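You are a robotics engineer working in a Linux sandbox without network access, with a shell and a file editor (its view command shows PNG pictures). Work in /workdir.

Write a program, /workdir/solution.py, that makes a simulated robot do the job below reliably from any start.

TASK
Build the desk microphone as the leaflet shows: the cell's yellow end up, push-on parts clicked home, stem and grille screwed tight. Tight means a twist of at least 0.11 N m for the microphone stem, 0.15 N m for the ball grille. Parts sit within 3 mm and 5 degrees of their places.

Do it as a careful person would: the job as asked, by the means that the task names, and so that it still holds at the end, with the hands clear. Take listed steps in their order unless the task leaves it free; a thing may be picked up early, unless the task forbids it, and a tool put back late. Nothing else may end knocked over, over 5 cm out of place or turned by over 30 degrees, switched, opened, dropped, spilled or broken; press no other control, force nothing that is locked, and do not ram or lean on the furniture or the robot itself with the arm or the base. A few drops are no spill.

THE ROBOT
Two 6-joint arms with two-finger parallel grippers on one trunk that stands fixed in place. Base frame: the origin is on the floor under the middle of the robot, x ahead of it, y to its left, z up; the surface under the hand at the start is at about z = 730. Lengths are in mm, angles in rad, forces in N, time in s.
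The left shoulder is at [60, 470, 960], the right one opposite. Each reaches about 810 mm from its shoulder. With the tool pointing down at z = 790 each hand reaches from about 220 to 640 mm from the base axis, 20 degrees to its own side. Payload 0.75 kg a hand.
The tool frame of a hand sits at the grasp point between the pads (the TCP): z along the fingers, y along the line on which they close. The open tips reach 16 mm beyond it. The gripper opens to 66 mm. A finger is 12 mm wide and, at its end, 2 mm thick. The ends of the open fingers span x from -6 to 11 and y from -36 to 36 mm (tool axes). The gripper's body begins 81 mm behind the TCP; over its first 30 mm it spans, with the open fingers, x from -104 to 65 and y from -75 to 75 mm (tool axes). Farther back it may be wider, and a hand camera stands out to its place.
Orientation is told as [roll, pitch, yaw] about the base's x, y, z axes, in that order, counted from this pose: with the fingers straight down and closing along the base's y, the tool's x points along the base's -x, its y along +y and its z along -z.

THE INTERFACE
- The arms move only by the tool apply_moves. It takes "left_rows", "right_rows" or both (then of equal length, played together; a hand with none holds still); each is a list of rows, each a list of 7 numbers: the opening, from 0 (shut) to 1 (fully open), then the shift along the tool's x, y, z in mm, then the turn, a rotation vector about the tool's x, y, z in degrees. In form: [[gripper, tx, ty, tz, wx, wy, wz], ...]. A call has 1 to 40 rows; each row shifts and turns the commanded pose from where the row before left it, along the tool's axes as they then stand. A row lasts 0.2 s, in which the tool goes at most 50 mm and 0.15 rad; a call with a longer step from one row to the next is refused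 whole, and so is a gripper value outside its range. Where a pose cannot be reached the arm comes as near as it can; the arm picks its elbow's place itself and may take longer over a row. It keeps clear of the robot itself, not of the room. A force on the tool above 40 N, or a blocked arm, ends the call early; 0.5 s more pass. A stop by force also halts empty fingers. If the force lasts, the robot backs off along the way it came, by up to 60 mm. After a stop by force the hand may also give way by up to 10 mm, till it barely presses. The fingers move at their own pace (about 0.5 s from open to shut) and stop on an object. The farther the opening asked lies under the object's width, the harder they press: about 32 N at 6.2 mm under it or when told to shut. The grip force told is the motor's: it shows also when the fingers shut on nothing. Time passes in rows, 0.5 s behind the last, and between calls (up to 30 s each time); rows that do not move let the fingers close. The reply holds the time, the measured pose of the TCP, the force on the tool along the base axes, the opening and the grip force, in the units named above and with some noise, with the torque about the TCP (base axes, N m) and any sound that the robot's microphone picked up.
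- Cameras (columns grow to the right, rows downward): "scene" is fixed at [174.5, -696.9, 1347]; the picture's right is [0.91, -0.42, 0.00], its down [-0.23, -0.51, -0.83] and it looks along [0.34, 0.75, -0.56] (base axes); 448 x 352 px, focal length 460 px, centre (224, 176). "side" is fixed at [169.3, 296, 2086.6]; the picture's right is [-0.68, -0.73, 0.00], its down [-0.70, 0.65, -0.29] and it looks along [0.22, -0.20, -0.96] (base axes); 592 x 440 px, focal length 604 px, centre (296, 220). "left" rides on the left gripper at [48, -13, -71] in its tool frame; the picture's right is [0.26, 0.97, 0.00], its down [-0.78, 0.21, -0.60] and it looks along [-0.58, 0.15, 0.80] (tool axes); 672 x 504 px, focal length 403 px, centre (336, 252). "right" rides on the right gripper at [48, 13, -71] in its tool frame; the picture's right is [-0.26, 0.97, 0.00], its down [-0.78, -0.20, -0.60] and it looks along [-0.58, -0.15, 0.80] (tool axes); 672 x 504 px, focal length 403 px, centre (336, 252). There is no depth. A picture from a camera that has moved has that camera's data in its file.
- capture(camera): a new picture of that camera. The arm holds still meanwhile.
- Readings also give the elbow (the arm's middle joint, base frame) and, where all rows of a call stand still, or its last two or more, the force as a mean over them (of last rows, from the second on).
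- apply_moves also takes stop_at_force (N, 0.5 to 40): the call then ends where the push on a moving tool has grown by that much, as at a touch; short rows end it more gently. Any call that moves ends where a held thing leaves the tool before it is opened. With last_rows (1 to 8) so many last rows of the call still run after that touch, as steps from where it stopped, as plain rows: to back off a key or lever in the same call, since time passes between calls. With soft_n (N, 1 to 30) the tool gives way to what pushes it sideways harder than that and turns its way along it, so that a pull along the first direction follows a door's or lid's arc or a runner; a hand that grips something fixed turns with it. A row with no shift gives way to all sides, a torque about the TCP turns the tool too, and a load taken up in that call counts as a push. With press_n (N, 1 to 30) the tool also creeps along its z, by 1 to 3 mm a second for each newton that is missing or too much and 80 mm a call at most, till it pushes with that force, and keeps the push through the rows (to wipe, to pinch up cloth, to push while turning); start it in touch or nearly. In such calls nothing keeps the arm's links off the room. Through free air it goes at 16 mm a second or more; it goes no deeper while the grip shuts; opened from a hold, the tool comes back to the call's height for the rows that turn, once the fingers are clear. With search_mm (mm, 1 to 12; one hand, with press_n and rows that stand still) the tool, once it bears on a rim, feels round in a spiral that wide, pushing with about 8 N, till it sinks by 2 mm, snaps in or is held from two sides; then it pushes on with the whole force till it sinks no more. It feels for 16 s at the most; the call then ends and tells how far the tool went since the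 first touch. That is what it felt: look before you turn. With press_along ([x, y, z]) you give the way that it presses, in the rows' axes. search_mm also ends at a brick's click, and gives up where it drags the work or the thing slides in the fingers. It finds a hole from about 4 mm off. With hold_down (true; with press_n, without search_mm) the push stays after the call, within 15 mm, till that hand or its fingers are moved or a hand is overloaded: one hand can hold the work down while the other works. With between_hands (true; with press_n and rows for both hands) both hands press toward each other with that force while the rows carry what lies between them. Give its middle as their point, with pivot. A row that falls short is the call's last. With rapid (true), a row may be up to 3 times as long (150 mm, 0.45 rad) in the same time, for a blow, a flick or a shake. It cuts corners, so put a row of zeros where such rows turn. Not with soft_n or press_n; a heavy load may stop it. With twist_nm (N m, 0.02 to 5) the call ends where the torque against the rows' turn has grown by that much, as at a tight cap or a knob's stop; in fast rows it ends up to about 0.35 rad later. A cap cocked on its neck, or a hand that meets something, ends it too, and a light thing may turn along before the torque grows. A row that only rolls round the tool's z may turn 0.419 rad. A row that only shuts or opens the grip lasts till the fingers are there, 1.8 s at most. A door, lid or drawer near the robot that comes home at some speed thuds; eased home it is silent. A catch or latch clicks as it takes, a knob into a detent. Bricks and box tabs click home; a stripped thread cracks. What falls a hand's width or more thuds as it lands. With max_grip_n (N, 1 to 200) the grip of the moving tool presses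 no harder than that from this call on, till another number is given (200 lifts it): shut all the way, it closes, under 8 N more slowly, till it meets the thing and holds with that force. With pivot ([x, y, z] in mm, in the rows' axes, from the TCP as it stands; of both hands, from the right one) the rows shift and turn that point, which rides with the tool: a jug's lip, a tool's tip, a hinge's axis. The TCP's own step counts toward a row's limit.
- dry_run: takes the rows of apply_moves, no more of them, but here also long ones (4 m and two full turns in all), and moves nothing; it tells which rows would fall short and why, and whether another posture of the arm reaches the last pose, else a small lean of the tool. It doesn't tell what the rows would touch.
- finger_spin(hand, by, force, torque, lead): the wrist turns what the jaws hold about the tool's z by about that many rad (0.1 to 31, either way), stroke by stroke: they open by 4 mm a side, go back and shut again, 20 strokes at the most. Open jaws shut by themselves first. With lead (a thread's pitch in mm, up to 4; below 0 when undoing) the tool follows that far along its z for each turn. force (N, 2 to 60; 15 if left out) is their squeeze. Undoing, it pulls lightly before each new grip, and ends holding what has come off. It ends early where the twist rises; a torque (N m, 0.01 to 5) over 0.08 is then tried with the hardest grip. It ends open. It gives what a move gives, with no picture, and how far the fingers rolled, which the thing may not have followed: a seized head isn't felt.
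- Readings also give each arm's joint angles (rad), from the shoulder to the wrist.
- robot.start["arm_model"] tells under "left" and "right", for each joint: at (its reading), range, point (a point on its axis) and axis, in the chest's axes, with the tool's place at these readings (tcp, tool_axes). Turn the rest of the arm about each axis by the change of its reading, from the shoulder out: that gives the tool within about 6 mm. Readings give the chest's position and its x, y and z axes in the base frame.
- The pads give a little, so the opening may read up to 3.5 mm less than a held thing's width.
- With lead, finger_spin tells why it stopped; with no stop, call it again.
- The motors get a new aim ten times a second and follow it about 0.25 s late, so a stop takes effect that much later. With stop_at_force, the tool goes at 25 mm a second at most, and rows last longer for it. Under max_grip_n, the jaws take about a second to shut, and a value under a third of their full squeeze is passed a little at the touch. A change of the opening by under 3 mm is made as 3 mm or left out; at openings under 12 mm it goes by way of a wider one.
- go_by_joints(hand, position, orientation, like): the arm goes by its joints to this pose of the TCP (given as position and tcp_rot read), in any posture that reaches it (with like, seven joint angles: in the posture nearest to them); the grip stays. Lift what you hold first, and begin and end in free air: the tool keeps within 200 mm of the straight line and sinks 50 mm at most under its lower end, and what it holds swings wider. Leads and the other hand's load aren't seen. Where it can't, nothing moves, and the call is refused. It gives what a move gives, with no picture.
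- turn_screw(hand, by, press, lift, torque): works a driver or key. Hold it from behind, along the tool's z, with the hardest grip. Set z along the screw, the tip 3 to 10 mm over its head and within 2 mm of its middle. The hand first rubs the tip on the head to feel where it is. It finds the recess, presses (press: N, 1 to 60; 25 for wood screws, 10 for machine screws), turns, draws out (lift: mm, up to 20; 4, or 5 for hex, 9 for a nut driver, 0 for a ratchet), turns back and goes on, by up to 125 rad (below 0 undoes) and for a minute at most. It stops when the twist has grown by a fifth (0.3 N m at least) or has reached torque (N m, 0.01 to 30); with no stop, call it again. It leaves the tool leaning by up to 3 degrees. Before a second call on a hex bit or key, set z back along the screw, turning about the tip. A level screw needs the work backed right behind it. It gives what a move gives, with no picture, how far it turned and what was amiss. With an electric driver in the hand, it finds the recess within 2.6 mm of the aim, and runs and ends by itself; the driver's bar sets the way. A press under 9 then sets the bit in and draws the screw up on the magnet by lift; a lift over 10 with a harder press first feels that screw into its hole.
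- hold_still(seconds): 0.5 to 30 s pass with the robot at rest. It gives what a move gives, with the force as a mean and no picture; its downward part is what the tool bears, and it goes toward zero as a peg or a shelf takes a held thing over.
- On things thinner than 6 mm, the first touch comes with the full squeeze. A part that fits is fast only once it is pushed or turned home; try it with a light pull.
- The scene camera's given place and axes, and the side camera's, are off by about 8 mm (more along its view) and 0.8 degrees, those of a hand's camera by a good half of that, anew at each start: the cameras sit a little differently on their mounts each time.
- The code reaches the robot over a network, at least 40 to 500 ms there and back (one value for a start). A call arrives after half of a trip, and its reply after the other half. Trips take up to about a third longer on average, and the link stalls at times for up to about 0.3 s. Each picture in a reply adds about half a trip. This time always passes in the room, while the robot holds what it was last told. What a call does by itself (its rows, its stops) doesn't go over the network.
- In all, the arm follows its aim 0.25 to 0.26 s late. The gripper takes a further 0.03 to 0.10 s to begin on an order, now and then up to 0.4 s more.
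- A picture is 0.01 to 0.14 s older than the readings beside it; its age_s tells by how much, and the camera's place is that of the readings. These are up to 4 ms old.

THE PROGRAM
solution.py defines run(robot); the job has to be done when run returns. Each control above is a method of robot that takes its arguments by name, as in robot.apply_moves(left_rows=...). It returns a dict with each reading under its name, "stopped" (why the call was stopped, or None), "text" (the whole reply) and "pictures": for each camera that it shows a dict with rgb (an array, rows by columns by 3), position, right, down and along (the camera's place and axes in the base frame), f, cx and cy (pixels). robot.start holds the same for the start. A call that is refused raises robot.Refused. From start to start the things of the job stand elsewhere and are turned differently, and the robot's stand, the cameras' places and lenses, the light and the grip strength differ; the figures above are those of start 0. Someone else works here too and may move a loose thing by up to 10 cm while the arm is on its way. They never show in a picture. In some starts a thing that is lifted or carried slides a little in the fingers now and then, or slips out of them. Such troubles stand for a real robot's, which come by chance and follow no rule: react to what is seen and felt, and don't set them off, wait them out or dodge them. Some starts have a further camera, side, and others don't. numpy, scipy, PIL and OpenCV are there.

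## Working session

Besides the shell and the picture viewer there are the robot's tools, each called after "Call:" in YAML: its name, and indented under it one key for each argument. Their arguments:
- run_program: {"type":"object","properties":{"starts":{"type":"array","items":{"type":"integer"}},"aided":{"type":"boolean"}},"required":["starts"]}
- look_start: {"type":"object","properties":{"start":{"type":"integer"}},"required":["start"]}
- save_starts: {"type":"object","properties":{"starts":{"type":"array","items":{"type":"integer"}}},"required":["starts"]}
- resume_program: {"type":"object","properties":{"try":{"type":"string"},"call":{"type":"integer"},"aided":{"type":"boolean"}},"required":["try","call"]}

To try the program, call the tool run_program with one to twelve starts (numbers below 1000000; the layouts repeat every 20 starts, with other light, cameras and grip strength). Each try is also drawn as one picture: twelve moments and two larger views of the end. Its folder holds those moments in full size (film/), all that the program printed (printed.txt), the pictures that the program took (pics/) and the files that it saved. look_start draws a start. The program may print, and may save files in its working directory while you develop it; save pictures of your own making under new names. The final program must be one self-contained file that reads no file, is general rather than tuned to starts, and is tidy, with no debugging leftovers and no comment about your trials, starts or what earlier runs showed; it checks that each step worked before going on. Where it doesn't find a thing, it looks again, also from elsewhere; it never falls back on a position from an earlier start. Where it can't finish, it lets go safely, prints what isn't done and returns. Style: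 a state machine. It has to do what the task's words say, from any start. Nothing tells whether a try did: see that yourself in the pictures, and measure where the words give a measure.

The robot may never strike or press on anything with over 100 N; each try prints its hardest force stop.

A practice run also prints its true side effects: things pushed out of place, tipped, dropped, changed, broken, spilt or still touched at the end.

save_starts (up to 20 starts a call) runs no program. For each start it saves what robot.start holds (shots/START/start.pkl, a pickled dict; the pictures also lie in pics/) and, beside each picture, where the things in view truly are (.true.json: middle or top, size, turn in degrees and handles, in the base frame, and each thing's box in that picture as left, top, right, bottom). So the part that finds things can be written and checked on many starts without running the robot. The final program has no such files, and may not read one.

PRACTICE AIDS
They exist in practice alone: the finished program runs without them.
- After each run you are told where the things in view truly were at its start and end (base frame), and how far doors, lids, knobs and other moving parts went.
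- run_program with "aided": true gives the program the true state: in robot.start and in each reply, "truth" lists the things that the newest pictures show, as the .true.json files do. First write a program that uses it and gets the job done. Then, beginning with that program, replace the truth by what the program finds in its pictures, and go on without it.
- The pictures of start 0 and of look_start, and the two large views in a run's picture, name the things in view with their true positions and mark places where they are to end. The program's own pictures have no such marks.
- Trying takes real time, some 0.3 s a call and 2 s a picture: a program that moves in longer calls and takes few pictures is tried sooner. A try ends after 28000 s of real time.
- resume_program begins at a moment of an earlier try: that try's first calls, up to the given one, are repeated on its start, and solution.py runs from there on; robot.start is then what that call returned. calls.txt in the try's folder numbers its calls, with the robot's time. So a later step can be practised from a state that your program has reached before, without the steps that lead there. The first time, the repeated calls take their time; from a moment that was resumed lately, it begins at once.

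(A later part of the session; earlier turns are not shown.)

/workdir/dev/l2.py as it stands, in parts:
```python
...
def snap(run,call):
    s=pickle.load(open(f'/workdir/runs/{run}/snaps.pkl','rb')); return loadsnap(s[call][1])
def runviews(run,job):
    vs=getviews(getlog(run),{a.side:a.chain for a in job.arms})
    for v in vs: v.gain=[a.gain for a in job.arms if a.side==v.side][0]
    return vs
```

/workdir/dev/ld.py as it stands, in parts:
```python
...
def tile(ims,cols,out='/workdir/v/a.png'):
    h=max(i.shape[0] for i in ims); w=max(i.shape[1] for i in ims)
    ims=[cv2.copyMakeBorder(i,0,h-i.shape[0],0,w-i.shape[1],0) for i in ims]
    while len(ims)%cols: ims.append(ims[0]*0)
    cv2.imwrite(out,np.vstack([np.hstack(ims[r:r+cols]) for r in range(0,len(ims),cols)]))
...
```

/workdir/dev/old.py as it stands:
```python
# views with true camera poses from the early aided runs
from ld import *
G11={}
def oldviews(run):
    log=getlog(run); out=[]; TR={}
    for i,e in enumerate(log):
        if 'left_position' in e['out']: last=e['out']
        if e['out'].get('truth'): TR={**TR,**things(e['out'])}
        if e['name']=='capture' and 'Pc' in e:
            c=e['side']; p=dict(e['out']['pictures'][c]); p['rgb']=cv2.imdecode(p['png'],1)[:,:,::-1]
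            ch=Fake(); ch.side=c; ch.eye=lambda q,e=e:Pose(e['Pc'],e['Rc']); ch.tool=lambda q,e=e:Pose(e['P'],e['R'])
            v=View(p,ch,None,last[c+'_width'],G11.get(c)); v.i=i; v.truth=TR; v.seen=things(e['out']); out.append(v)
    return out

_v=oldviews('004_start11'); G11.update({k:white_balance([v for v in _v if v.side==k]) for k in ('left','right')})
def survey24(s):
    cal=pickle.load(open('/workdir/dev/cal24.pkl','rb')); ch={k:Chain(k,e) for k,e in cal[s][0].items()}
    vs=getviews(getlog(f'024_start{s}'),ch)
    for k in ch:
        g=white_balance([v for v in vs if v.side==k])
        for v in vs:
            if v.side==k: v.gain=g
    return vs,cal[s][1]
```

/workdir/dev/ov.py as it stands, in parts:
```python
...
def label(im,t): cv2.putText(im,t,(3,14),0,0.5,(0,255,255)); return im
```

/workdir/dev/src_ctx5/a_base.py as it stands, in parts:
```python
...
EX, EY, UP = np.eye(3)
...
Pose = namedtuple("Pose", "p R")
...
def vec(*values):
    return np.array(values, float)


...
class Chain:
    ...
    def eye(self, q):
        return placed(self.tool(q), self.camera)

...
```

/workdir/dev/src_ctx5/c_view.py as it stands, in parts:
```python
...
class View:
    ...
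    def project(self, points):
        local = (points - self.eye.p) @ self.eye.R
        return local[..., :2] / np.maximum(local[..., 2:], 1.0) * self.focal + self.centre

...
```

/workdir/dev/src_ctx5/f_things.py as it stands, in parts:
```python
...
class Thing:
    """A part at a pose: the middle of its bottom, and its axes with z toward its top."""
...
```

```bash
cd /workdir; cat src/j_hands.py; sed -n 1,200p src/k_job.py
```

```text
# ------------------------------------------------------------------ skills

THREAD_TURN, THREAD_PITCH, STROKE = 6 * np.pi, 1.5, 2.8
EMPTY_SIGHT = vec(-18, 38, 100)          # where an empty hand has a thing to look at it (tool axes)


class Hands:
    """What the states are made of: going, looking, taking hold and letting go."""

    def __init__(self, world):
        self.world = world

    def travel(self, arm, q):
        if np.abs(q - arm.q).max() > 0.02:
            arm.sweep(self.world.space(arm).route(arm.q, q, left_or_mirrored(arm, *PARK)))

    def park(self, arm):
        if np.abs(left_or_mirrored(arm, *PARK) - arm.q).max() > 0.1:
            self.travel(arm, left_or_mirrored(arm, *PARK))

    def inspect(self, arm, target, R, sight=EMPTY_SIGHT):
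        """Views of a point from two sides: with the point at `sight` in the tool, and at its mirror image."""
        space, views = self.world.space(arm), []
        inward = unit(at_height(arm.chain.shoulder - target, 0))
        for side in (1, -1):
            for share, lift, pull in itertools.product((1, 0.5, 0), (0, 25, 60), (0, 30, 60)):
                q = arm.chain.joints(target + lift * UP + pull * inward - R @ (sight * (1, side * share, 1)), R)
                if within_limits(q, 0.05) and q[2] > 0.45 and q[4] > 0.12 and space.clearance(q) > 14:
                    self.travel(arm, q)
                    views.append(arm.look())
                    break
        if not views:
            raise Trouble(f"the {arm.side} hand cannot get to where it should look")
        return views

    def find_base(self, views):
        """Looks for the base, with what is fitted on it, all over the mat."""
        def rate(base):
            world.things["base"] = base
            world.restack()
            turn_to_match(world.assembly, views, base.middle)
            align(world.assembly, views, resting_freedom(base, 3, 2), (), (3, 1.5))
            return merit(align(world.assembly, views, resting_freedom(base, 1.5, 2), (), (2, 1))), base

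        world = self.world
        bases = candidates("base", views, likely_grounds("base", views, world.board, []), 2)
        bases += [Thing("base", world.things["base"].pose)] if "base" in world.things else []
        rating, base = max(map(rate, bases), key=lambda entry: entry[0], default=(0, None))
        if rating < LEAST_MERIT["base"]:
            raise Trouble("the base was not found")
        world.things = {"base": base}
        world.restack()

    def find_assembly(self, views, carrier):
        """Corrects the pose of the base, and then that of the stem or the barrel, which may lean on it."""
        world, names = self.world, self.world.fitted
        world.restack()
        firm = [name for name in names if name in ("base", "cap", "knob", "stem")]
        match = align(world.assembly[:len(firm)], views, resting_freedom(world.things["base"], 3, 2),
                      world.besides(*firm))
        world.restack()
        if carrier != "base":
            upper = world.assembly[names.index(carrier):]
            shift, play = 0.6 if merit(match) > 0.2 else 2.5, 0.05 if carrier == "barrel" else 0.01
            others = world.besides(*(thing.name for thing in upper))
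            match = align(upper, views, leaning_freedom(upper[0], shift, play), others, (6, 3, 1.5, 1))
        if merit(match) < 0.8 * LEAST_MERIT[carrier]:
            raise Trouble(f"the {carrier} is not where it was")

    def find_lean(self):
        """Looks at the microphone from both sides, and measures how the barrel leans on the stem."""
        world, views = self.world, []
        world.restack()
        firm, upper = world.assembly[:4], world.assembly[4:]
        for arm in world.arms:
            self.park(world.partner(arm))
            arm.set_opening(FULL_OPENING)
            target = upper[0].point(20)
            R = tool_axes(pitch=-20, yaw=np.degrees(bearing(target - arm.chain.shoulder)))
            views += self.inspect(arm, target, R, vec(-85, 30, 125))
        for view in views:
            seen = [Thing(thing.name, thing.pose) for thing in firm]
            align(seen, [view], np.diag([2, 2, 2, 0.01, 0.01, 0.01]), upper, (4, 2, 1, 1))
            view.eye = placed(firm[0].pose, relative(seen[0].pose, view.eye))
        match = align(upper, views, leaning_freedom(upper[0], 0.2, 0.05), firm, (6, 3, 1.5, 1))
        if merit(match) < LEAST_MERIT["barrel"]:
            raise Trouble("the barrel is not where it was")

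    def watch_held(self, arm, views, play):
        """Corrects the pose of the held thing in the hand, which may be off by `play` or have slid."""
        def fit(freedom, blurs):
            thing = Thing(arm.held.name, arm.held.pose)
            match = align([thing], [view.from_tool() for view in views], freedom, (), blurs)
            return match.edges + 0.7 * match.colour, match, thing

        lever = arm.held.middle - arm.tip
        firm = fit(np.diag([play, play, 0.4, 0.01, 0.012, 0.01]), (3, 2, 1))
        slid = fit(np.array([[*(views[0].tool.R[2] * 5), 0, 0, 0], [1.5, 0, 0, 0, 0, 0], [0, play, 0, 0, 0, 0],
                             [0, 0, 0, 0.01, 0, 0], 0.1 * np.r_[np.cross(EY, lever), EY]]), (6, 3, 1.5, 1))
        _, match, thing = slid if slid[0] > firm[0] + 0.08 else firm
        if match.edges < 0.22:
            raise Trouble(f"the {thing.name} does not sit in the hand as it should")
        arm.held = thing
        for view in views:
            view.cover(view.tool.p + skin_of([arm.held], 200)[0] @ view.tool.R.T)

    def hover(self, arm, point, R):
        self.travel(arm, arm.joints(point, R))
        arm.goal = Pose(point, R)

    def come_down(self, arm, point, R, height, tolerance=0.7):
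        """Goes to this height over a point, and from there down onto it."""
        self.hover(arm, point + UP * height, R)
        if arm.lower(point, tolerance) > 2.5:
            raise Trouble(f"the {arm.side} hand met something on its way down")

    def shut_on(self, arm, name, least, most, squeeze=200):
        arm.set_opening(0, squeeze)
        if not least - 7 < arm.width < most + 2:
            raise Trouble(f"the {arm.side} hand has not got hold of the {name}")

    def take(self, arm, thing, grasp):
        """Shuts the fingers on a thing as the grasp says."""
        arm.use_tip(grasp.tip)
        arm.set_opening(grasp.opening)
        self.come_down(arm, grasp.point, grasp.R, prism_corners(thing)[:, 2].max() - grasp.point[2] + 28, 1.0)
        width = thing.shape.width((grasp.point - thing.pose.p) @ thing.pose.R[:, 2])
        self.shut_on(arm, thing.name, width, 2 * thing.shape.radius)

    def let_go(self, arm, top):
        """Opens the fingers and lifts them over this level."""
        arm.relax()
        arm.held = None
        arm.set_opening(arm.width + FINGER_ROOM + 2)
        ends = arm.chain.tool(arm.q)
        arm.glide(arm.goal.p + UP * max(top + 25 - (ends.p + ends.R[:, 2] * FINGER_END)[2], 25), pace=12)

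    def hold_barrel(self, arm):
        """Takes the barrel from the side, low enough for the other hand to turn over it."""
        world, tip = self.world, vec(2, 0, 2)
        point = world.things["barrel"].point(32)
        space = Space(arm.chain, world.points(axis=point), FULL_OPENING)
        cost, R = space.posture([Pose(point, tool_axes(pitch=-82))], tip, range(0, 360, 10))
        if cost == np.inf:
            raise Trouble(f"the {arm.side} hand cannot get at the barrel")
        arm.set_opening(FULL_OPENING)
        self.find_assembly(self.inspect(arm, point, R, vec(-5, 25, 85)), "barrel")
        point = world.things["barrel"].point(32)
        arm.use_tip(tip)
        self.travel(arm, arm.joints(point - 55 * R[:, 2], R))
        for distance in (40, 28, 18, 10, 5, 2, 0):
            arm.advance(point - distance * R[:, 2])
        self.shut_on(arm, "barrel", 31, 32, squeeze=22)
        arm.relax()

    def leave_barrel(self, arm):
        arm.set_opening(FULL_OPENING)
        arm.relax()
        arm.glide(arm.goal.p - 65 * arm.goal.R[:, 2], pace=12)

    def turn_tight(self, arm, thing, turned, twist):
        """Turns a part down its thread, stroke by stroke, till the wrist reads this twist; yields each step."""
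        arm.use_tip(vec(0.5, 0, arm.tip[2]))
        point, tight = at_height(thing.pose.p, arm.pose.p[2]), 0
        arm.bear(at_height(point, arm.goal.p[2]), 3)
        while tight < 3:
            ahead = THREAD_TURN - 0.5 - turned
            if ahead < -3 * np.pi:
                raise Trouble(f"the {thing.name} does not come tight")
            room = STROKE - arm.chain.sign * arm.aim[5]
            if room < 0.05 or ahead < 0.1 and room < 0.4 and not tight:
                self.take_anew(arm, thing, point)
                continue
            angle = 0.015 if tight else min(room, max(min(ahead, 1.5), 0.04 if ahead > -1.2 else 0.2))
            arm.roll(angle)
            point[2] -= angle * THREAD_PITCH / (2 * np.pi)
            turned += angle
            tight = tight + 1 if arm.reading("wrist_torque")[2] > twist else 0
            yield angle

    def take_anew(self, arm, thing, point):
        """Lets a screwed part go, turns the wrist back, and takes the part again at this point."""
        width = arm.width
        arm.set_opening(width + FINGER_ROOM)
        arm.glide(at_height(point, arm.goal.p[2] + 7))
        arm.roll(-STROKE - arm.chain.sign * arm.aim[5], pace=0.4)
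        arm.lower(point, 1.0)
        self.shut_on(arm, thing.name, width, width + 2)


# ----------------------------------------------------------- state machine

# Poses of the left TCP (x, y, z, and roll, pitch, yaw in degrees); the right hand mirrors them.
CALIBRATION_POSES = ((380, 320, 1060, -25, -50, -15), (280, 270, 880, -25, -30, -20), (400, 80, 880, -5, -35, -55),
                     (400, 60, 1040, -35, 5, -25), (360, 220, 960, 40, 0, -75), (270, 220, 870, 20, -30, -45),
                     (270, 180, 980, 15, -50, -55), (400, 50, 1040, -10, -50, 20))
SURVEY_POSES = ((310, 60, 1030, 0, 20, 0), (350, 230, 1060, 0, 20, -80), (320, 180, 1050, 0, 20, -20),
                (320, 390, 1040, 0, 20, -10), (300, 500, 1030, 0, 20, -20))
POSE_CHANGES = ((0, 0, 0, 0, 0, 0), (10, 35, 15, -5, 0, -5), (-35, 0, 5, 0, 0, 20), (-30, 30, -10, 5, -5, -15))
SEARCH_ORDER = ("barrel", "grille", "stem", "ring", "cap", "cell", "capsule", "knob")
TWIST_READING = {"stem": 0.24, "grille": 0.29}          # N m: the twist asked for, the wrist's friction and a margin
FIRM_PUSH, GRIPPED_PUSH, LEADING_PUSH = 30, 14, 4
MOST_TROUBLES = 9


class Job:
    """Each state is a method that returns the next state, or None when there is no more to do."""

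    def __init__(self, robot):
        self.link = Link(robot)
        self.arms = [Arm(self.link, side) for side in ("left", "right")]
        self.world = self.hands = self.arm = self.name = self.place = None
        self.views, self.done, self.kinds = [], [], ()
        self.troubles, self.visits = Counter(), Counter()
        self.turned, self.tight, self.clicks_due = 0.0, False, 0

    def run(self, state):
        while state:
            try:
                self.visits[state.__name__, self.name] += 1
                if self.visits[state.__name__, self.name] > 2 * MOST_TROUBLES:
                    return self.give_up(f"the {self.name} takes too many tries")
                state = state()
            except Exception as trouble:        # also a computation that fails on a poor picture
                self.troubles[len(self.done)] += 1
                if self.troubles[len(self.done)] > MOST_TROUBLES:
                    return self.give_up(trouble)
                state = self.recover if self.world else self.calibrate

    def use(self, arm):
        """Gives the work to one arm, and takes the other out of its way."""
        self.hands.park(self.world.partner(arm))
        self.arm = arm
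        return arm

    def calibrate(self):
        """Looks at the leaflet and the mat from set postures, high over everything."""
        for arm in self.arms:
            arm.set_opening(FULL_OPENING)
            arm.sweep([left_or_mirrored(arm, *PARK)])
        views = {"leaflet": [], "mat": []}
        for arm in self.arms:
            for subject, poses in (("leaflet", CALIBRATION_POSES), ("mat", SURVEY_POSES)):
                for pose in poses:
                    arm.sweep([left_or_mirrored(arm, *pose)])
                    views[subject].append(arm.look())
            arm.sweep([left_or_mirrored(arm, *PARK)])
        chains, leaflet = calibrate(views["leaflet"])
        self.views, everything = views["mat"], views["mat"] + views["leaflet"]
        for arm in self.arms:
            own = [view for view in everything if view.side == arm.side]
            arm.chain, arm.gain = chains[arm.side], white_balance(own)
            for view in own:
                view.gain = arm.gain
                view.place(arm.chain)
        self.world = World(self.arms, Board(everything, leaflet))
        self.hands = Hands(self.world)
        return self.identify

    def survey(self):
        """Looks over the whole mat again, each time from other places."""
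        change = POSE_CHANGES[sum(self.troubles.values()) % len(POSE_CHANGES)]
        self.views = []
        for arm in self.arms:
            self.use(arm).set_opening(FULL_OPENING)
            for pose in SURVEY_POSES:
                q = left_or_mirrored(arm, *np.add(pose, change))
                if within_limits(q, 0.05) and self.world.space(arm).clearance(q) > 25:
                    self.hands.travel(arm, q)
                    self.views.append(arm.look())
        return self.identify

    def identify(self):
        """Finds the base and all loose parts in the newest views of the mat."""
        world, views, before = self.world, self.views, dict(self.world.things)
        self.views = []
        self.hands.find_base(views)
        if before and norm(world.things["base"].middle - before["base"].middle) > 20:
            world.berth = None
        for name in SEARCH_ORDER:
            if name not in world.fitted:
                known = before.get(name)
                rigour = 1.5 if known else 1 if self.troubles[len(self.done)] < 3 else 0.7
                thing = search(name, views, world.board, world.besides(), known, rigour=rigour) or known
                if thing:
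                    world.things[name] = thing
        missing = [name for name in PARTS if name not in world.things]
        if missing and sum(self.troubles.values()) < 2:
            raise Trouble(f"the {missing[0]} was not found")
        return self.choose

    def choose(self):
        """Decides what comes next: clearing the base's way, drawing it up, or the next part."""
        world = self.world
        if "stem" in world.fitted:
            world.berth = world.stud
        elif world.berth is None:
            world.choose_berth()
        if norm((world.berth - world.stud)[:2]) > 22:
            self.name, self.kinds = world.blocker(), ("stand", "lay")
            return self.fetch if self.name else self.drag
        if len(self.done) == len(PARTS):
            return self.finish
        name = self.name = list(PARTS)[len(self.done)]
        self.kinds = ("seat", "stand", "lay")
        if self.visits["offer", name] and name not in world.fitted and not world.lies_apart(name):      # it may be in
            world.mount(name)
            self.clicks_due += PARTS[name].fixing == "click"
        if name not in world.things:
            raise Trouble(f"the {name} was not found")
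        return self.check if name in world.fitted else self.fetch

    def drag(self):
        """Draws the base to its berth by the stud."""
        world, hands, base = self.world, self.hands, self.world.things["base"]
        lane = np.linspace(world.stud, at_height(world.berth, world.stud[2]), 3) + 4 * UP
        grasp = world.reach(lane, vec(3, 0, FINGER_END), 30, self.arms, without=world.fitted)
        arm = self.use(grasp.arm)
        arm.set_opening(FULL_OPENING)
        hands.find_assembly(hands.inspect(arm, world.stud, grasp.R), "base")
        start, goal = world.stud + 4 * UP, at_height(world.berth, world.stud[2] + 4)
        arm.use_tip(grasp.tip)
        arm.set_opening(grasp.opening)
        hands.come_down(arm, start, grasp.R, 35, 1.5)
        hands.shut_on(arm, "stud", 9, 10)
        way = unit(goal - start)
        for _ in range(25):
            here = arm.pose.p
            if (goal - here) @ way < 4:
                break
            error = start + way * min((here - start) @ way + 30, norm(goal - start)) - here
            arm.glide(arm.goal.p + error * (1, 1, 0.5) * min(1, 30 / norm(error)), pace=6)
        world.shift_assembly(arm.pose.p - start)
        hands.let_go(arm, world.stud[2] + 20)
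        arm.set_opening(FULL_OPENING)
        views = hands.inspect(arm, base.middle, grasp.R, EMPTY_SIGHT + vec(-15, 0, 50))
        turn_to_match(world.assembly, views, world.stud)
        hands.find_assembly(views, "base")
        return self.choose

    def fetch(self):
        """Looks at the part from close by and picks it up."""
        world, hands, name = self.world, self.hands, self.name
        guess = world.things[name]
        grasp = world.plan(guess, self.kinds)
        if grasp is None:
            del world.things[name]
            raise Trouble(f"there is no way to take the {name}")
        world.tried.append(grasp)
        arm = self.use(grasp.arm)
        arm.set_opening(FULL_OPENING)
        views, rigour = hands.inspect(arm, guess.middle, grasp.R), 0.55 if self.troubles[len(self.done)] else 1
        thing = search(name, views, world.board, world.besides(name), guess, 70, rigour)
        if thing is None:
            del world.things[name]
            raise Trouble(f"the {name} is not where it was seen")
        world.things[name], axis = thing, thing.pose.R[:, 2]
        if norm(thing.middle - guess.middle) > 10 or axis @ guess.pose.R[:, 2] < 0.97:
            return self.choose
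        grip = (grasp.point - guess.pose.p) @ guess.pose.R[:, 2]
        yaw = bearing(axis) - bearing(guess.pose.R[:, 2]) if abs(axis[2]) < 0.5 else 0
        hands.take(arm, thing, grasp._replace(point=thing.point(grip), R=rot_z(yaw) @ grasp.R))
        held = Thing(name, relative(arm.chain.tool(arm.q), world.things.pop(name).pose))
        point, axis = held.point(grip), held.pose.R[:, 2]
        held.move(point, np.r_[-point[1] * EY, rotvec(swing(axis, unit(axis * (1, 0, 1))))])
        arm.held, world.tried, self.turned, self.tight = held, [], 0.0, False
        hands.watch_held(arm, [arm.look()], 1.2)
        arm.glide(arm.goal.p + 40 * UP)
        return self.carry

    def carry(self):
        """Decides where the held part goes."""
        arm = self.arm
        if not arm.holds():
            raise Trouble(f"the {self.name} has left the hand")
        pads = vec(3, 0, FINGER_END - PARTS[self.name].bite)
        arm.use_tip(arm.held.point((pads - arm.held.pose.p) @ arm.held.pose.R[:, 2]))
        self.place = self.world.destination(arm, arm.held, arm.tip, self.kinds)
        if self.place.kind is None:
            raise Trouble(f"there is no place for the {self.name}")
        return self.offer if self.place.kind == "seat" else self.set_down

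    def set_down(self):
        """Stands or lays the held part on a free spot, to be taken from there in a better way."""
        world, hands, arm, (_, kind, point, R) = self.world, self.hands, self.arm, self.place
        wanted = R @ arm.held.pose.R[:, 2]
        world.used.append((self.name, point))
        hands.travel(arm, arm.joints(point + 40 * UP, R))
```

```bash
cd /workdir; sed -n 200,400p src/k_job.py; cat dev/l2.py; cat dev/mk.sh
```

```text
        hands.travel(arm, arm.joints(point + 40 * UP, R))
        with contextlib.suppress(Trouble):
            hands.watch_held(arm, [arm.look()], 0.4)
        R = swing(R @ arm.held.pose.R[:, 2], wanted) @ R
        depth = -np.min((skin_of([arm.held], 400)[0] - arm.tip) @ R[2])
        point = at_height(point, BOARD_Z + depth)
        hands.hover(arm, point + 37 * UP, R)
        arm.lower(point + 7 * UP, 4.0)
        arm.push(point - 8 * UP, 4)
        thing = Thing(self.name, placed(arm.chain.tool(arm.q), arm.held.pose))
        resting = UP if kind == "stand" else unit(at_height(wanted, 0))
        thing.move(thing.middle, np.r_[0, 0, 0, rotvec(swing(thing.pose.R[:, 2], resting))])
        world.things[self.name] = thing
        hands.let_go(arm, prism_corners(thing)[:, 2].max())
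        return self.choose

    def offer(self):
        """Leads the held part onto its place, and pushes it as far home as the grip allows."""
        world, hands, arm, name, part = self.world, self.hands, self.arm, self.name, PARTS[self.name]
        sight = vec(8, 32, max(arm.held.pose.p[2], FINGER_END) + 45)
        views = hands.inspect(arm, world.seat(name, part.meets).p, self.place.R, sight)
        hands.watch_held(arm, views, 0.4)
        hands.find_assembly(views, part.carrier)
        mouth, axis = world.seat(name, part.meets).p, world.things[part.carrier].pose.R[:, 2]
        R, grip, clicks = swing(self.place.R @ arm.held.pose.R[:, 2], axis) @ self.place.R, arm.tip, self.link.clicks
        arm.use_tip(arm.held.pose.p)
        hands.hover(arm, mouth + 26 * UP, R)
        arm.lower(mouth + 2 * axis)
        height = arm.push(world.seat(name, part.rests).p, LEADING_PUSH, axis, wiggles=4)
        if height > 0.4 * (part.meets - part.rests) and self.link.clicks == clicks:
            arm.relax()
            arm.glide(at_height(arm.goal.p, mouth[2] + 25))
            if self.visits["offer", name] % 3 == 0:
                raise Trouble(f"the {name} does not go onto its place")
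            return self.carry
        if part.fixing == "click" and self.link.clicks == clicks or name == "ring":
            most = FIRM_PUSH if name == "barrel" else LEADING_PUSH if name == "ring" else GRIPPED_PUSH
            arm.push(world.seat(name, part.home - 4).p, most, axis)
        self.clicks_due = max(self.clicks_due, clicks) + (part.fixing == "click")
        arm.use_tip(grip)
        arm.held = None
        world.mount(name)
        if name == "stem":
            return self.screw
        hands.let_go(arm, world.things[name].point(SHAPES[name].height)[2] + part.rests - part.home)
        return self.screw if part.fixing == "screw" else self.check

    def press(self):
        """Clicks the part, and what is under it, home with the finger ends: on its top, or on its shoulder."""
        world, hands, arm, name = self.world, self.hands, self.arm, self.name
        shoulder = {"barrel": 61, "ring": 11}.get(name)
        point = world.things[name].point(shoulder or SHAPES[name].height)
        grasp = world.reach([point], vec(3, 0, FINGER_END), 40 if shoulder else 0, [arm])
        arm.use_tip(grasp.tip)
        arm.set_opening(grasp.opening)
        hands.come_down(arm, point + 4 * UP, grasp.R, 55 if shoulder else 24)
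        arm.set_opening(0)
        clicks = self.link.clicks
        arm.push(point - 7 * UP, FIRM_PUSH)
        if self.link.clicks == clicks and self.visits["press", name] > 1:
            self.clicks_due = clicks
        hands.let_go(arm, world.things[name].point(SHAPES[name].height)[2])
        return self.check

    def screw(self):
        """Screws the part tight.  The other hand keeps the barrel from turning with the grille."""
        world, hands, name, part = self.world, self.hands, self.name, PARTS[self.name]
        thing, arm = world.things[name], self.arm
        holder = world.partner(world.builder) if part.carrier == "barrel" else None
        if holder:
            hands.hold_barrel(self.use(holder))
        if holder or arm.opening > 0:
            arm = self.arm = world.builder if holder else self.use(world.builder)
            grasp = world.reach([thing.point(part.grips[0])], vec(0.5, 0, FINGER_END - part.bite),
                                2 * thing.shape.radius + FINGER_ROOM, [arm], [0])
            arm.set_opening(FULL_OPENING)
            views = hands.inspect(arm, thing.point(part.grips[0]), grasp.R)
            align([thing], views, np.eye(3, 6) * 4, world.besides(name))
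            hands.take(arm, thing, grasp._replace(point=thing.point(part.grips[0])))
        for angle in hands.turn_tight(arm, thing, self.turned, TWIST_READING[name]):
            self.turned += angle
        self.tight = True
        arm.set_opening(arm.width + FINGER_ROOM)
        hands.let_go(arm, thing.point(thing.shape.height)[2])
        if holder:
            hands.leave_barrel(holder)
        return self.check

    def straighten(self):
        """Takes the leaning barrel by its top, its ring or its grille, and swings it upright about its foot."""
        world, hands, arm = self.world, self.hands, self.use(self.arm)
        thing = world.things[{"cell": "barrel", "capsule": "ring"}.get(self.name, self.name)]
        part, foot = PARTS[thing.name], world.things["barrel"].point(2)
        grasp = world.reach([thing.point(part.grips[0])], vec(3, 0, FINGER_END - part.bite),
                            2 * thing.shape.radius + FINGER_ROOM, [arm])
        hands.take(arm, thing, grasp)
        (p, R), closing = arm.pose, grasp.R[:, 1]
        upright = swing(unit(grasp.point + closing * ((p - grasp.point) @ closing) - foot), UP)
        arm.goal = Pose(arm.goal.p, upright @ R)
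        for _ in range(4):
            arm.advance(foot + upright @ (p - foot) - UP)
        hands.let_go(arm, world.things[self.name].point(SHAPES[self.name].height)[2])
        return self.check

    def check(self):
        """Looks whether the part is at its place, and sends it back to be pressed or screwed if need be."""
        world, hands, name, part = self.world, self.hands, self.name, PARTS[self.name]
        top = world.things[name].point(SHAPES[name].height)
        arm = self.use(self.arm)
        grasp = world.reach([top + 40 * UP], vec(3, 0, FINGER_END), FULL_OPENING, [arm])
        arm.set_opening(FULL_OPENING)
        views = hands.inspect(arm, top - 12 * UP, grasp.R)
        if name in ("stem", "barrel"):
            with contextlib.suppress(Trouble):      # if it is gone, the match below shows that too
                hands.find_assembly(views, name)
        else:
            hands.find_assembly(views, part.carrier)
        thing = Thing(name, world.things[name].pose)
        match = align([thing], views, np.diag([1.0, 1.0, 4.0, 0, 0, 0])[:3], world.besides(name))
        offset = thing.pose.p - world.things[name].pose.p
        if merit(match) < 0.85 * LEAST_MERIT[name] or norm(offset[:2]) > 3:
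            world.unmount(name)
            self.clicks_due -= part.fixing == "click"
            raise Trouble(f"the {name} is not at its place")
        if part.fixing == "screw" and not self.tight:
            return self.screw
        if name == "grille":
            hands.find_lean()
        if world.lean > (0.9 if name == "grille" else 3) and self.visits["straighten", name] < 6:
            return self.straighten
        if part.fixing != "screw" and offset[2] > 2.5 or self.link.clicks < self.clicks_due and name != "stem":
            return self.press
        self.done.append(name)
        return self.choose

    def recover(self):
        """Frees both hands; a part that is still held is put down, and then all is looked at anew."""
        for arm in self.arms:
            if not arm.holds():
                arm.held = None
                arm.set_opening(arm.width + FINGER_ROOM)
            arm.relax()
            if self.world.space(arm).clearance(arm.q) < 20:
                level = arm.pose.R[2, 2] > -0.25 and not arm.held
                arm.glide(arm.goal.p + (-65 * arm.goal.R[:, 2] if level else 60 * UP))
        if self.arm and self.arm.held:
            self.kinds = ("stand", "lay")
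            return self.carry
        return self.survey

    def finish(self):
        for arm in self.arms:
            self.hands.park(arm)
        print("The microphone is built.")

    def give_up(self, reason):
        """Puts down what is held, takes the hands away and tells what is left to do."""
            if self.arm and self.arm.holds():
                self.kinds = ("stand", "lay")
                self.carry()
                self.set_down()
        for arm in self.arms:
                if arm.holds():
                    arm.lower(at_height(arm.pose.p, TABLE_Z))
                arm.relax()
                arm.held = None
                arm.set_opening(FULL_OPENING)
                arm.glide(arm.goal.p + 60 * UP)
                if self.hands:
                    self.hands.park(arm)
        print(f"Stopped because {reason}. Not done: {', '.join(name for name in PARTS if name not in self.done)}.")


def run(robot):
    job = Job(robot)
    job.run(job.calibrate)
import os; os.environ["OMP_NUM_THREADS"]="1"; os.environ["OPENBLAS_NUM_THREADS"]="1"
exec(open('/workdir/dev/ld.py').read()); exec(open('/workdir/dev/trace.py').read().split("class DBG")[0])
exec(open('/workdir/dev/ov.py').read().replace('from old import *',''))
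def snap(run,call):
    s=pickle.load(open(f'/workdir/runs/{run}/snaps.pkl','rb')); return loadsnap(s[call][1])
def runviews(run,job):
    vs=getviews(getlog(run),{a.side:a.chain for a in job.arms})
    for v in vs: v.gain=[a.gain for a in job.arms if a.side==v.side][0]
    return vs
#!/bin/bash
# usage: mk.sh [extra python line ...]
cd /workdir; cat src/*.py dev/wrap.py dev/trace.py > solution.py
for l in "$@"; do echo "$l" >> solution.py; done
python -m pyflakes solution.py 2>/dev/null | head; python -c "import ast;ast.parse(open('solution.py').read())"
```

```bash
cd /workdir; cat dev/ov.py dev/trace.py | head -220; grep -n "grille" runs/056_start63/dbg.txt | sed -n 1,80p | cut -c1-220
```

```text
from old import *
def tpose(t,name):
    c=np.array(t['centre'],float); h=dict(capsule=26.6,cell=50).get(name,SHAPES[name].height)
    if name=='base': return Pose(at_height(c,740),rot_z(np.radians(t['yaw']+90)))
    if t['tilt']>60: R=rot_z(np.radians(t['yaw']))@rot_y(np.pi/2)
    else: R=np.eye(3)
    return Pose(c-R[:,2]*h/2,R)
def overlay(v,things,others=(),size=220,out=440,rot=True,centre=None):
    c=v.project(things[0].middle if centre is None else centre); k=out/size
    M=np.array([[k,0,out/2-k*c[0]],[0,k,out/2-k*c[1]]])
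    im=cv2.warpAffine(v.rgb[:,:,::-1],M,(out,out),flags=cv2.INTER_CUBIC); im=(255*(im/255.)**0.7).astype(np.uint8)
    for p in v.project(edges_in_sight(things,v,others)[0]):
        q=M@np.r_[p,1]; cv2.circle(im,tuple((q*16).round().astype(int).tolist()),14,(0,0,255),-1,cv2.LINE_AA,4)
    return np.ascontiguousarray(im[::-1,::-1]) if rot else im
def label(im,t): cv2.putText(im,t,(3,14),0,0.5,(0,255,255)); return im


import pickle, time, traceback, io, os
np.set_printoptions(suppress=True,linewidth=220,precision=1)
_G=globals()
class _P(pickle.Pickler):
    def persistent_id(s,o):
        if isinstance(o,type) and _G.get(o.__name__) is o: return ('g',o.__name__)
        if isinstance(o,Shape): return ('s',[k for k,v in SHAPES.items() if v is o][0])
        if type(o).__name__=='Log': return ('r',)
class _U(pickle.Unpickler):
    def persistent_load(s,i): return _G[i[1]] if i[0]=='g' else SHAPES[i[1]] if i[0]=='s' else s.robot
def loadsnap(blob,robot=None):
    u=_U(io.BytesIO(blob)); u.robot=robot; World.tried=[]; World.used=[]; return u.load()
class DBG: f=None; r=None; job=None; snaps={}; depth=0
def dbg(*a):
    if DBG.f: print(f'{DBG.r.n():4d}','  '*DBG.depth+' '.join(str(x) for x in a),file=DBG.f,flush=True)
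def _tr(n):
    t=TR.get(n); return '' if not t else f"true {np.array(t['centre'])} tilt {t.get('tilt')} yaw {t.get('yaw')}"
def _th(t): return 'None' if t is None else f"{t.name} {t.middle} ax {np.array2string(t.pose.R[:,2],precision=3)}"
def _wrap(owner,name,show,before=None):
    f=owner[name] if isinstance(owner,dict) else getattr(owner,name)
    @functools.wraps(f)
    def g(*a,**k):
        t=time.process_time(); b=before(*a,**k) if before else None
        o=f(*a,**k); s=show(o,b,*a,**k); t=time.process_time()-t
        if s: dbg(s,f'({t:.1f}s)' if t>2 else '')
        return o
    if isinstance(owner,dict): owner[name]=g
    else: setattr(owner,name,g)
def _state(name):
    f=getattr(Job,name)
    @functools.wraps(f)
    def g(job):
        if not job.views:
            rd=job.link.readings; job.link.readings={k:v for k,v in rd.items() if k not in('pictures','truth')}
            b=io.BytesIO(); _P(b).dump(job); job.link.readings=rd; DBG.snaps.setdefault(DBG.r.n(),(name,b.getvalue()))
        DBG.depth=0; dbg('==',name,job.name or '',f"t={job.link.readings['clock']:.0f}"); DBG.depth=1
        if STOP and STOP(name,job): return None
        try:
            if name=='carry' and job.name in DROPS and job.arm.holds() and (job.name not in('stem','barrel') or job.visits['carry',job.name]>=DROPS.get('nth',1)):
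                up=DROPS.pop(job.name); a=job.arm
                if up>0:
                    for ang in (DROPS.get('tilt',0),-DROPS.get('tilt',0),0):
                        R=a.goal.R@rot_y(np.radians(ang)); q=a.chain.joints(a.goal.p+UP*up-R@a.tip,R)
                        if within_limits(q,0.05) and np.abs(q-a.q).max()<1.8 and job.world.space(a).clearance(q)>12:
                            job.hands.hover(a,a.goal.p+UP*up,R); break
                dbg('DROP',job.name,up); a.set_opening(a.width+7); a.set_opening(0); raise Trouble('dropped on purpose')
            return f(job)
        except Trouble as e:
            dbg('!! TROUBLE',e,'@',' < '.join(f'{x.name}' for x in traceback.extract_tb(e.__traceback__)[::-1] if x.name!='g')); raise
        except Exception: dbg(traceback.format_exc()); raise
    setattr(Job,name,g)
STOP=None; RESUME=None; DROPS={}; LOSE=set()
def _F(a): return f"F{a.reading('ft_force')} w{a.width}"
def _mm(m): return f'e{m.edges:.2f} c{m.colour:.2f} n{m.count} m{merit(m):.2f}'
def install():
    for n in 'calibrate survey identify choose drag fetch carry set_down offer press screw straighten check recover finish'.split():
        if hasattr(Job,n): _state(n)
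    _wrap(Arm,'lower',lambda o,b,a,p,*r,**k:f'lower {a.side[0]} to {p} miss {a.pose.p-p} n{DBG.r.n()-b} trim {a.trim*1e3} {_F(a)}',lambda *a,**k:DBG.r.n())
    _wrap(Arm,'push',lambda o,b,a,p,m,*r,**k:f'push {a.side[0]} {m}N miss {a.pose.p-p} n{DBG.r.n()-b} clicks {a.link.clicks} {_F(a)}',lambda *a,**k:DBG.r.n())
    push=Arm.push
    def push2(a,*r,**k):
        o=push(a,*r,**k)
        if DBG.job.name in LOSE and k.get('wiggles'):
            LOSE.discard(DBG.job.name); dbg('LOSE',DBG.job.name); a.relax(); a.set_opening(a.width+7); a.held=None; raise Trouble('lost on purpose')
        return o
    Arm.push=push2
    _wrap(Arm,'roll',lambda o,b,a,an,*r,**k:f"roll {an:.2f} Tz {a.reading('wrist_torque')[2]:.2f} lag {a.chain.sign*(a.aim-a.q)[5]*1e3:.0f} at {a.pose.p} {_F(a)} clicks {a.link.clicks}")
    _wrap(Hands,'shut_on',lambda o,b,h,a,n,*r,**k:f"shut {a.side[0]} {n} at {a.pose.p} {_F(a)} grip {a.reading('grasp_force')}")
    _wrap(_G,'search',lambda o,b,n,*r,**k:f'search {_th(o) if o else n+" NONE"} {_mm(DBG.ms.get(id(o))) if o else max([merit(m) for m in DBG.ms.values()],default=0)} {_tr(n)}',lambda *a,**k:(setattr(DBG,'quiet',1),setattr(DBG,'ms',{})))
    def al(o,b,things,views,fr,*r,**k):
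        DBG.ms[id(things[0])]=o; DBG.keep.append(things[0]); DBG.keep=DBG.keep[-30:]
        if any(x.name=='search' for x in traceback.extract_stack(limit=8)): return
        t=things[0]; hand=not views[0].tool.p.any(); d=''
        if hand and t.name in TR and DBG.job.arm: d=f"true {(np.array(TR[t.name]['centre'])-DBG.job.arm.chain.tool(views[-1].q).p)@DBG.job.arm.chain.tool(views[-1].q).R}"
        return f"align{'(hand)' if hand else ''} x{len(things)} {_th(t)} moved {t.middle-b} {_mm(o)} {d if hand else _tr(t.name)}"
    DBG.ms={}; DBG.keep=[]
    _wrap(_G,'align',al,lambda things,*a,**k:things[0].middle)
    _wrap(World,'choose_berth',lambda o,b,w:f'berth {w.berth} from {w.stud}')
    def pl(o,b,w,t,kinds=None):
        if w is DBG.job.world: return f'plan {t.name} '+(f'{o.arm.side} cost {o.cost:.1f} lean {np.degrees(np.arccos(min(1,-o.R[2,2]))):.0f} open {o.opening:.0f} q {np.array2string(o.arm.chain.joints(o.point-o.R@o.tip,o.R),precision=2)}' if o else 'NONE')
    _wrap(World,'plan',pl)
    _wrap(World,'destination',lambda o,b,w,a,h,t,k,*r:None if r else f'dest {o.kind} {o.point} cost {o.cost:.1f} slant {slant(h):.0f}')
    _wrap(Space,'route',lambda o,b,*a:f'route {len(o)} stops' if len(o)>3 else None)
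    _wrap(Link,'call',lambda o,b,l,c,**k:(f"{c} STOPPED {o['stopped']}" if o.get('stopped') else f"heard {o['heard']}" if o.get('heard') and o['heard']!='snap' else f"SHORT {o['text'][:200]}" if 'short' in o.get('text','') else None))
def run(robot):
    r=Log(robot); DBG.r=r; DBG.f=open('dbg.txt','w'); DBG.snaps={}; r.base=0; r.n=lambda: len(r.log)-1+r.base
    install()
    try:
        if RESUME:
            snaps=pickle.load(open(f'/workdir/runs/{RESUME[0]}/snaps.pkl','rb')); name,blob=snaps[RESUME[1]]; r.base=RESUME[1]
            DBG.snaps={k:v for k,v in snaps.items() if k<=RESUME[1]}
            job=DBG.job=loadsnap(blob,r); job.run(getattr(job,RESUME[2] if len(RESUME)>2 else name))
        else:
            job=DBG.job=Job(r); job.run(job.calibrate)
        if TR:
            for cam in ('left','scene'): r.capture(camera=cam)
            DBG.depth=0
            for n in ['base',*PARTS]: dbg('END',n,_tr(n))
    except Exception:
        dbg(traceback.format_exc()); raise
    finally:
        r.save(); pickle.dump(DBG.snaps,open('snaps.pkl','wb'))
6:  60   search grille [ 550.  -271.6  767.3] ax [0. 0. 1.] e0.40 c0.96 n289 m0.35 true [ 556. -270.  768.] tilt 0 yaw 96.0 (4.5s)
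204: 489   search grille [ 549.5 -272.1  767.8] ax [0. 0. 1.] e0.41 c0.97 n269 m0.36 true [ 556. -270.  768.] tilt 0 yaw 96.0 (4.4s)
325: 805 == fetch grille t=1155
326: 805   plan grille right cost 0.5 lean 25 open 66 q [ 0.52  0.72  1.51 -0.53  0.74  1.47] 
327: 810   search grille [ 549.6 -271.   769.3] ax [0. 0. 1.] e0.33 c0.92 n268 m0.27 true [ 556. -270.  768.] tilt 0 yaw 96.0 
329: 821   shut r grille at [ 550.3 -270.2  772.1] F[1.9 0.4 1.8] w46.9 grip 32.8 
330: 822   align(hand) x1 grille [ 2.1 -0.1 11.8] ax [-0.459 -0.011 -0.888] moved [ 0.3 -0.1  0.6] e0.42 c0.87 n194 m0.32 true [-2.3  4.6 14.6] 
331: 822   align(hand) x1 grille [ 2.1 -0.2 11.9] ax [-0.461 -0.013 -0.887] moved [ 0.2 -0.2  0.7] e0.43 c0.86 n194 m0.32 true [-2.3  4.6 14.6] 
332: 823 == carry grille t=1180
334: 823 == offer grille t=1180
337: 824 == recover grille t=1182
338: 828 == survey grille t=1186
339: 853 == identify grille t=1230
344: 853   search grille [ 573.  -171.9  761.2] ax [-0.92   0.284  0.271] e0.31 c0.61 n193 m0.16 true [ 575. -168.  767.] tilt 151 yaw -171.0 (4.0s)
345: 853 == choose grille t=1230
346: 853 == fetch grille t=1230
347: 853   plan grille right cost 1.7 lean 28 open 66 q [ 0.67  0.9   1.22 -0.53  0.79 -1.79] 
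348: 858   search grille [ 570.8 -170.2  766.3] ax [0. 0. 1.] e0.28 c0.59 n208 m0.14 true [ 575. -168.  767.] tilt 151 yaw -171.0 
349: 858 == choose grille t=1252
350: 858 == fetch grille t=1252
351: 858   plan grille right cost 0.5 lean 25 open 66 q [ 0.61  0.84  1.28 -0.36  0.67  0.91] 
352: 863   search grille [ 573.2 -174.   764. ] ax [-0.699  0.654  0.289] e0.24 c0.51 n257 m0.11 true [ 575. -168.  767.] tilt 151 yaw -171.0 
353: 863 == choose grille t=1264
354: 863 == fetch grille t=1264
355: 863   plan grille right cost 11.4 lean 31 open 66 q [ 0.68  0.91  1.2  -0.6   0.82 -1.23] 
356: 868   search grille [ 569.8 -170.7  769.2] ax [0. 0. 1.] e0.26 c0.58 n224 m0.13 true [ 575. -168.  767.] tilt 151 yaw -171.0 
357: 868 == choose grille t=1275
358: 868 == fetch grille t=1275
359: 868   plan grille right cost 0.4 lean 25 open 66 q [ 0.61  0.83  1.29 -0.36  0.67  0.91] 
360: 873   search grille [ 571.4 -171.5  766.1] ax [-0.948  0.068  0.312] e0.26 c0.51 n226 m0.12 true [ 575. -168.  767.] tilt 151 yaw -171.0 
361: 873 == choose grille t=1285
362: 873 == fetch grille t=1285
363: 873   plan grille right cost 0.9 lean 28 open 66 q [ 0.64  0.83  1.34 -0.5   0.64 -2.02] 
364: 878   search grille [ 569.2 -169.   771.5] ax [0. 0. 1.] e0.28 c0.55 n204 m0.13 true [ 575. -168.  767.] tilt 151 yaw -171.0 
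365: 878 == choose grille t=1297
366: 878 == fetch grille t=1297
367: 878   plan grille right cost 0.9 lean 35 open 66 q [ 0.69  0.85  1.3  -0.73  0.74  1.5 ] 
368: 883   search grille [ 562.5 -167.5  769.4] ax [0. 0. 1.] e0.17 c0.46 n276 m0.07 true [ 575. -168.  767.] tilt 151 yaw -171.0 
370: 895   shut r grille at [ 561.9 -166.4  773.7] F[-2.8 -2.1  1.9] w44.4 grip 32.6 
371: 896   align(hand) x1 grille [ 3.1 -0.8 13.1] ax [-0.57   0.005 -0.821] moved [ 0.8 -0.8  0.3] e0.17 c0.35 n185 m0.05 true [-6.   3.  21.6] 
372: 896   align(hand) x1 grille [ 2.3  0.1 11.9] ax [-0.533  0.002 -0.846] moved [ 0.   0.1 -1. ] e0.25 c0.30 n180 m0.07 true [-6.   3.  21.6] 
373: 896   !! TROUBLE the grille does not sit in the hand as it should @ watch_held < fetch
374: 896 == recover grille t=1325
375: 900 == carry grille t=1330
377: 900 == set_down grille t=1330
378: 902   align(hand) x1 grille [ 2.4  0.1 12. ] ax [-0.581  0.003 -0.814] moved [ 0.2  0.1 -0.9] e0.20 c0.39 n178 m0.07 true [ 1.4 -5.  17. ] 
379: 902   align(hand) x1 grille [ 0.7  0.1 18.6] ax [-0.106  0.004 -0.994] moved [-1.5  0.1  5.7] e0.36 c0.45 n156 m0.14 true [ 1.4 -5.  17. ] 
382: 922 == choose grille t=1361
383: 922 == fetch grille t=1361
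384: 922   plan grille right cost 0.5 lean 25 open 66 q [ 0.64  0.66  1.64  0.61  0.84 -1.8 ] 
385: 927   search grille [ 373.8 -121.2  761.5] ax [0. 0. 1.] e0.33 c0.66 n269 m0.19 true [ 378. -118.  768.] tilt 180 yaw -8.0 
387: 937   shut r grille at [ 373.5 -120.4  765.6] F[-5.4 -2.7  1.2] w47.3 grip 32.7 
388: 938   align(hand) x1 grille [ 2.5  0.1 12.5] ax [-0.425 -0.009 -0.905] moved [-0.5  0.1  0.4] e0.40 c0.70 n192 m0.24 true [-1.2 -6.1  7.1] 
389: 938   align(hand) x1 grille [ 2.4  0.1 11.8] ax [-0.368  0.011 -0.93 ] moved [-0.6  0.1 -0.3] e0.29 c0.71 n182 m0.18 true [-1.2 -6.1  7.1] 
390: 939 == carry grille t=1382
392: 939 == offer grille t=1382
393: 943   align(hand) x1 grille [ 2.6  0.2 12.3] ax [-0.418 -0.012 -0.908] moved [ 0.1  0.  -0.2] e0.41 c0.59 n386 m0.23 true [-5.7 -3.9  9.3] 
394: 943   align(hand) x1 grille [ 1.9  0.1 11.8] ax [-0.229 -0.01  -0.973] moved [-0.6 -0.  -0.7] e0.33 c0.62 n342 m0.19 true [-5.7 -3.9  9.3] 
399: 965 == carry grille t=1428
401: 965 == offer grille t=1428
402: 969   align(hand) x1 grille [ 2.7  0.1 12. ] ax [-0.413 -0.012 -0.911] moved [ 0.1 -0.1 -0.3] e0.42 c0.58 n386 m0.22 true [-6.1 -4.1  9.9] 
403: 969   align(hand) x1 grille [ 2.8  0.1 11.2] ax [-0.408 -0.009 -0.913] moved [ 0.3 -0.  -1.1] e0.43 c0.58 n382 m0.23 true [-6.1 -4.1  9.9] 
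408: 992   !! TROUBLE the grille does not go onto its place @ offer
409: 992 == recover grille t=1473
410: 995 == carry grille t=1476
412: 995 == set_down grille t=1476
413: 997   align(hand) x1 grille [ 3.2 -0.1 12.1] ax [-0.405 -0.007 -0.914] moved [ 0.5 -0.2  0.1] e0.12 c0.55 n186 m0.06 true [-8.9  3.2 12.1] 
414: 997   align(hand) x1 grille [-1.   0.1 13.4] ax [-0.274 -0.017 -0.962] moved [-3.7  0.   1.4] e0.30 c0.56 n163 m0.14 true [-8.9  3.2 12.1] 
417:1015 == choose grille t=1502
418:1015 == fetch grille t=1502
419:1015   plan grille right cost 0.5 lean 25 open 66 q [ 1.11  0.64  1.71 -0.54  0.89  2.05] 
420:1020   search grille [ 327.8 -119.5  760.5] ax [-0.  0.  1.] e0.32 c0.66 n272 m0.19 true [ 335. -119.  768.] tilt 180 yaw -128.0 
422:1031   shut r grille at [ 327.3 -119.9  764.2] F[ 0.5 -0.3  0.3] w47.3 grip 33.5 
423:1032   align(hand) x1 grille [ 1.9 -0.  12. ] ax [-0.431  0.011 -0.902] moved [ 0.1 -0.  -0.2] e0.35 c0.57 n189 m0.17 true [-5.8  4.1  7.6] 
424:1032   align(hand) x1 grille [2.2 0.3 9.8] ax [-0.416  0.005 -0.909] moved [ 0.4  0.3 -2.4] e0.40 c0.53 n187 m0.18 true [-5.8  4.1  7.6] 
425:1033 == carry grille t=1525
427:1033 == offer grille t=1525
430:1034 == recover grille t=1529
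431:1038 == survey grille t=1533
432:1063 == identify grille t=1576
```

```bash
cd /workdir; cat dev/ld.py; cat > /tmp/u1.py <<'E'
exec(open('/workdir/dev/l2.py').read())
run='056_start63'
job=snap(run,922); vs=runviews(run,job)
ims=[]
for lo,hi,c in ((853,858,(571,-170,767)),(873,878,(571,-170,767)),(922,927,(373.8,-121.2,767)),(1015,1020,(327.8,-119.5,767))):
    for v in vs:
        if lo<v.i<=hi:
            t=Thing('grille',Pose(vec(*c)-UP*27.4,np.eye(3)))
            cc=v.project(t.middle); size=260; out=400;k=out/size
            M=np.array([[k,0,out/2-k*cc[0]],[0,k,out/2-k*cc[1]]])
            im=cv2.warpAffine(v.rgb[:,:,::-1],M,(out,out),flags=cv2.INTER_CUBIC)
            ims.append(label(np.ascontiguousarray(im[::-1,::-1]),str(v.i)))
print(len(ims)); tile(ims,4)
E
python /tmp/u1.py
```

```text
import sys,glob,pickle,os,time
for f in sorted(glob.glob('/workdir/src/*.py')): exec(compile(open(f).read(),f,'exec'))
np.set_printoptions(suppress=True,linewidth=220,precision=2)
def things(o):
    t=o['truth']; t=t['things'] if isinstance(t,dict) else t
    return {a['name'].split()[-1]:a for a in t}
def getlog(run): return pickle.load(open(f'/workdir/runs/{run}/log.pkl','rb'))
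class Fake: pass
def armat(o,side,start=None):
    l=Fake(); l.readings=dict(o,pictures={side:dict(position=EX,right=EX,down=EY,along=UP)}); A=Arm(l,side)
    A.read.camera=Chain(side).camera
    if start and side in start.get('pictures',{}): l2=Fake(); l2.readings=start; A.read.camera=Arm(l2,side).read.camera
    return A
def tile(ims,cols,out='/workdir/v/a.png'):
    h=max(i.shape[0] for i in ims); w=max(i.shape[1] for i in ims)
    ims=[cv2.copyMakeBorder(i,0,h-i.shape[0],0,w-i.shape[1],0) for i in ims]
    while len(ims)%cols: ims.append(ims[0]*0)
    cv2.imwrite(out,np.vstack([np.hstack(ims[r:r+cols]) for r in range(0,len(ims),cols)]))
def getviews(log,chains=None):
    out=[]; TR={}
    for i,e in enumerate(log):
        if 'left_position' in e['out']: last=e['out']
        if e['out'].get('truth'): TR={**TR,**things(e['out'])}
        if e['name']=='capture':
            for c,p in e['out']['pictures'].items():
                if c not in('left','right'): continue
                p=dict(p); p['rgb']=cv2.imdecode(p['png'],1)[:,:,::-1]
                A=armat(last,c,log[0]['out']); A.link.call=lambda *a,**k:{'pictures':{c:p}}
                if chains: A.chain=chains[c]
                v=A.look(); v.i=i; v.truth=TR; v.seen=things(e['out']) if e['out'].get('truth') else {}; out.append(v)
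    return out
def static_truth(s):
    import json
    T={}
    for f in glob.glob(f'/workdir/shots/{s%20}/pics/*.true.json'):
        for t in json.load(open(f))['things']: T[t['name'].split()[-1]]=t
    return T
8
```

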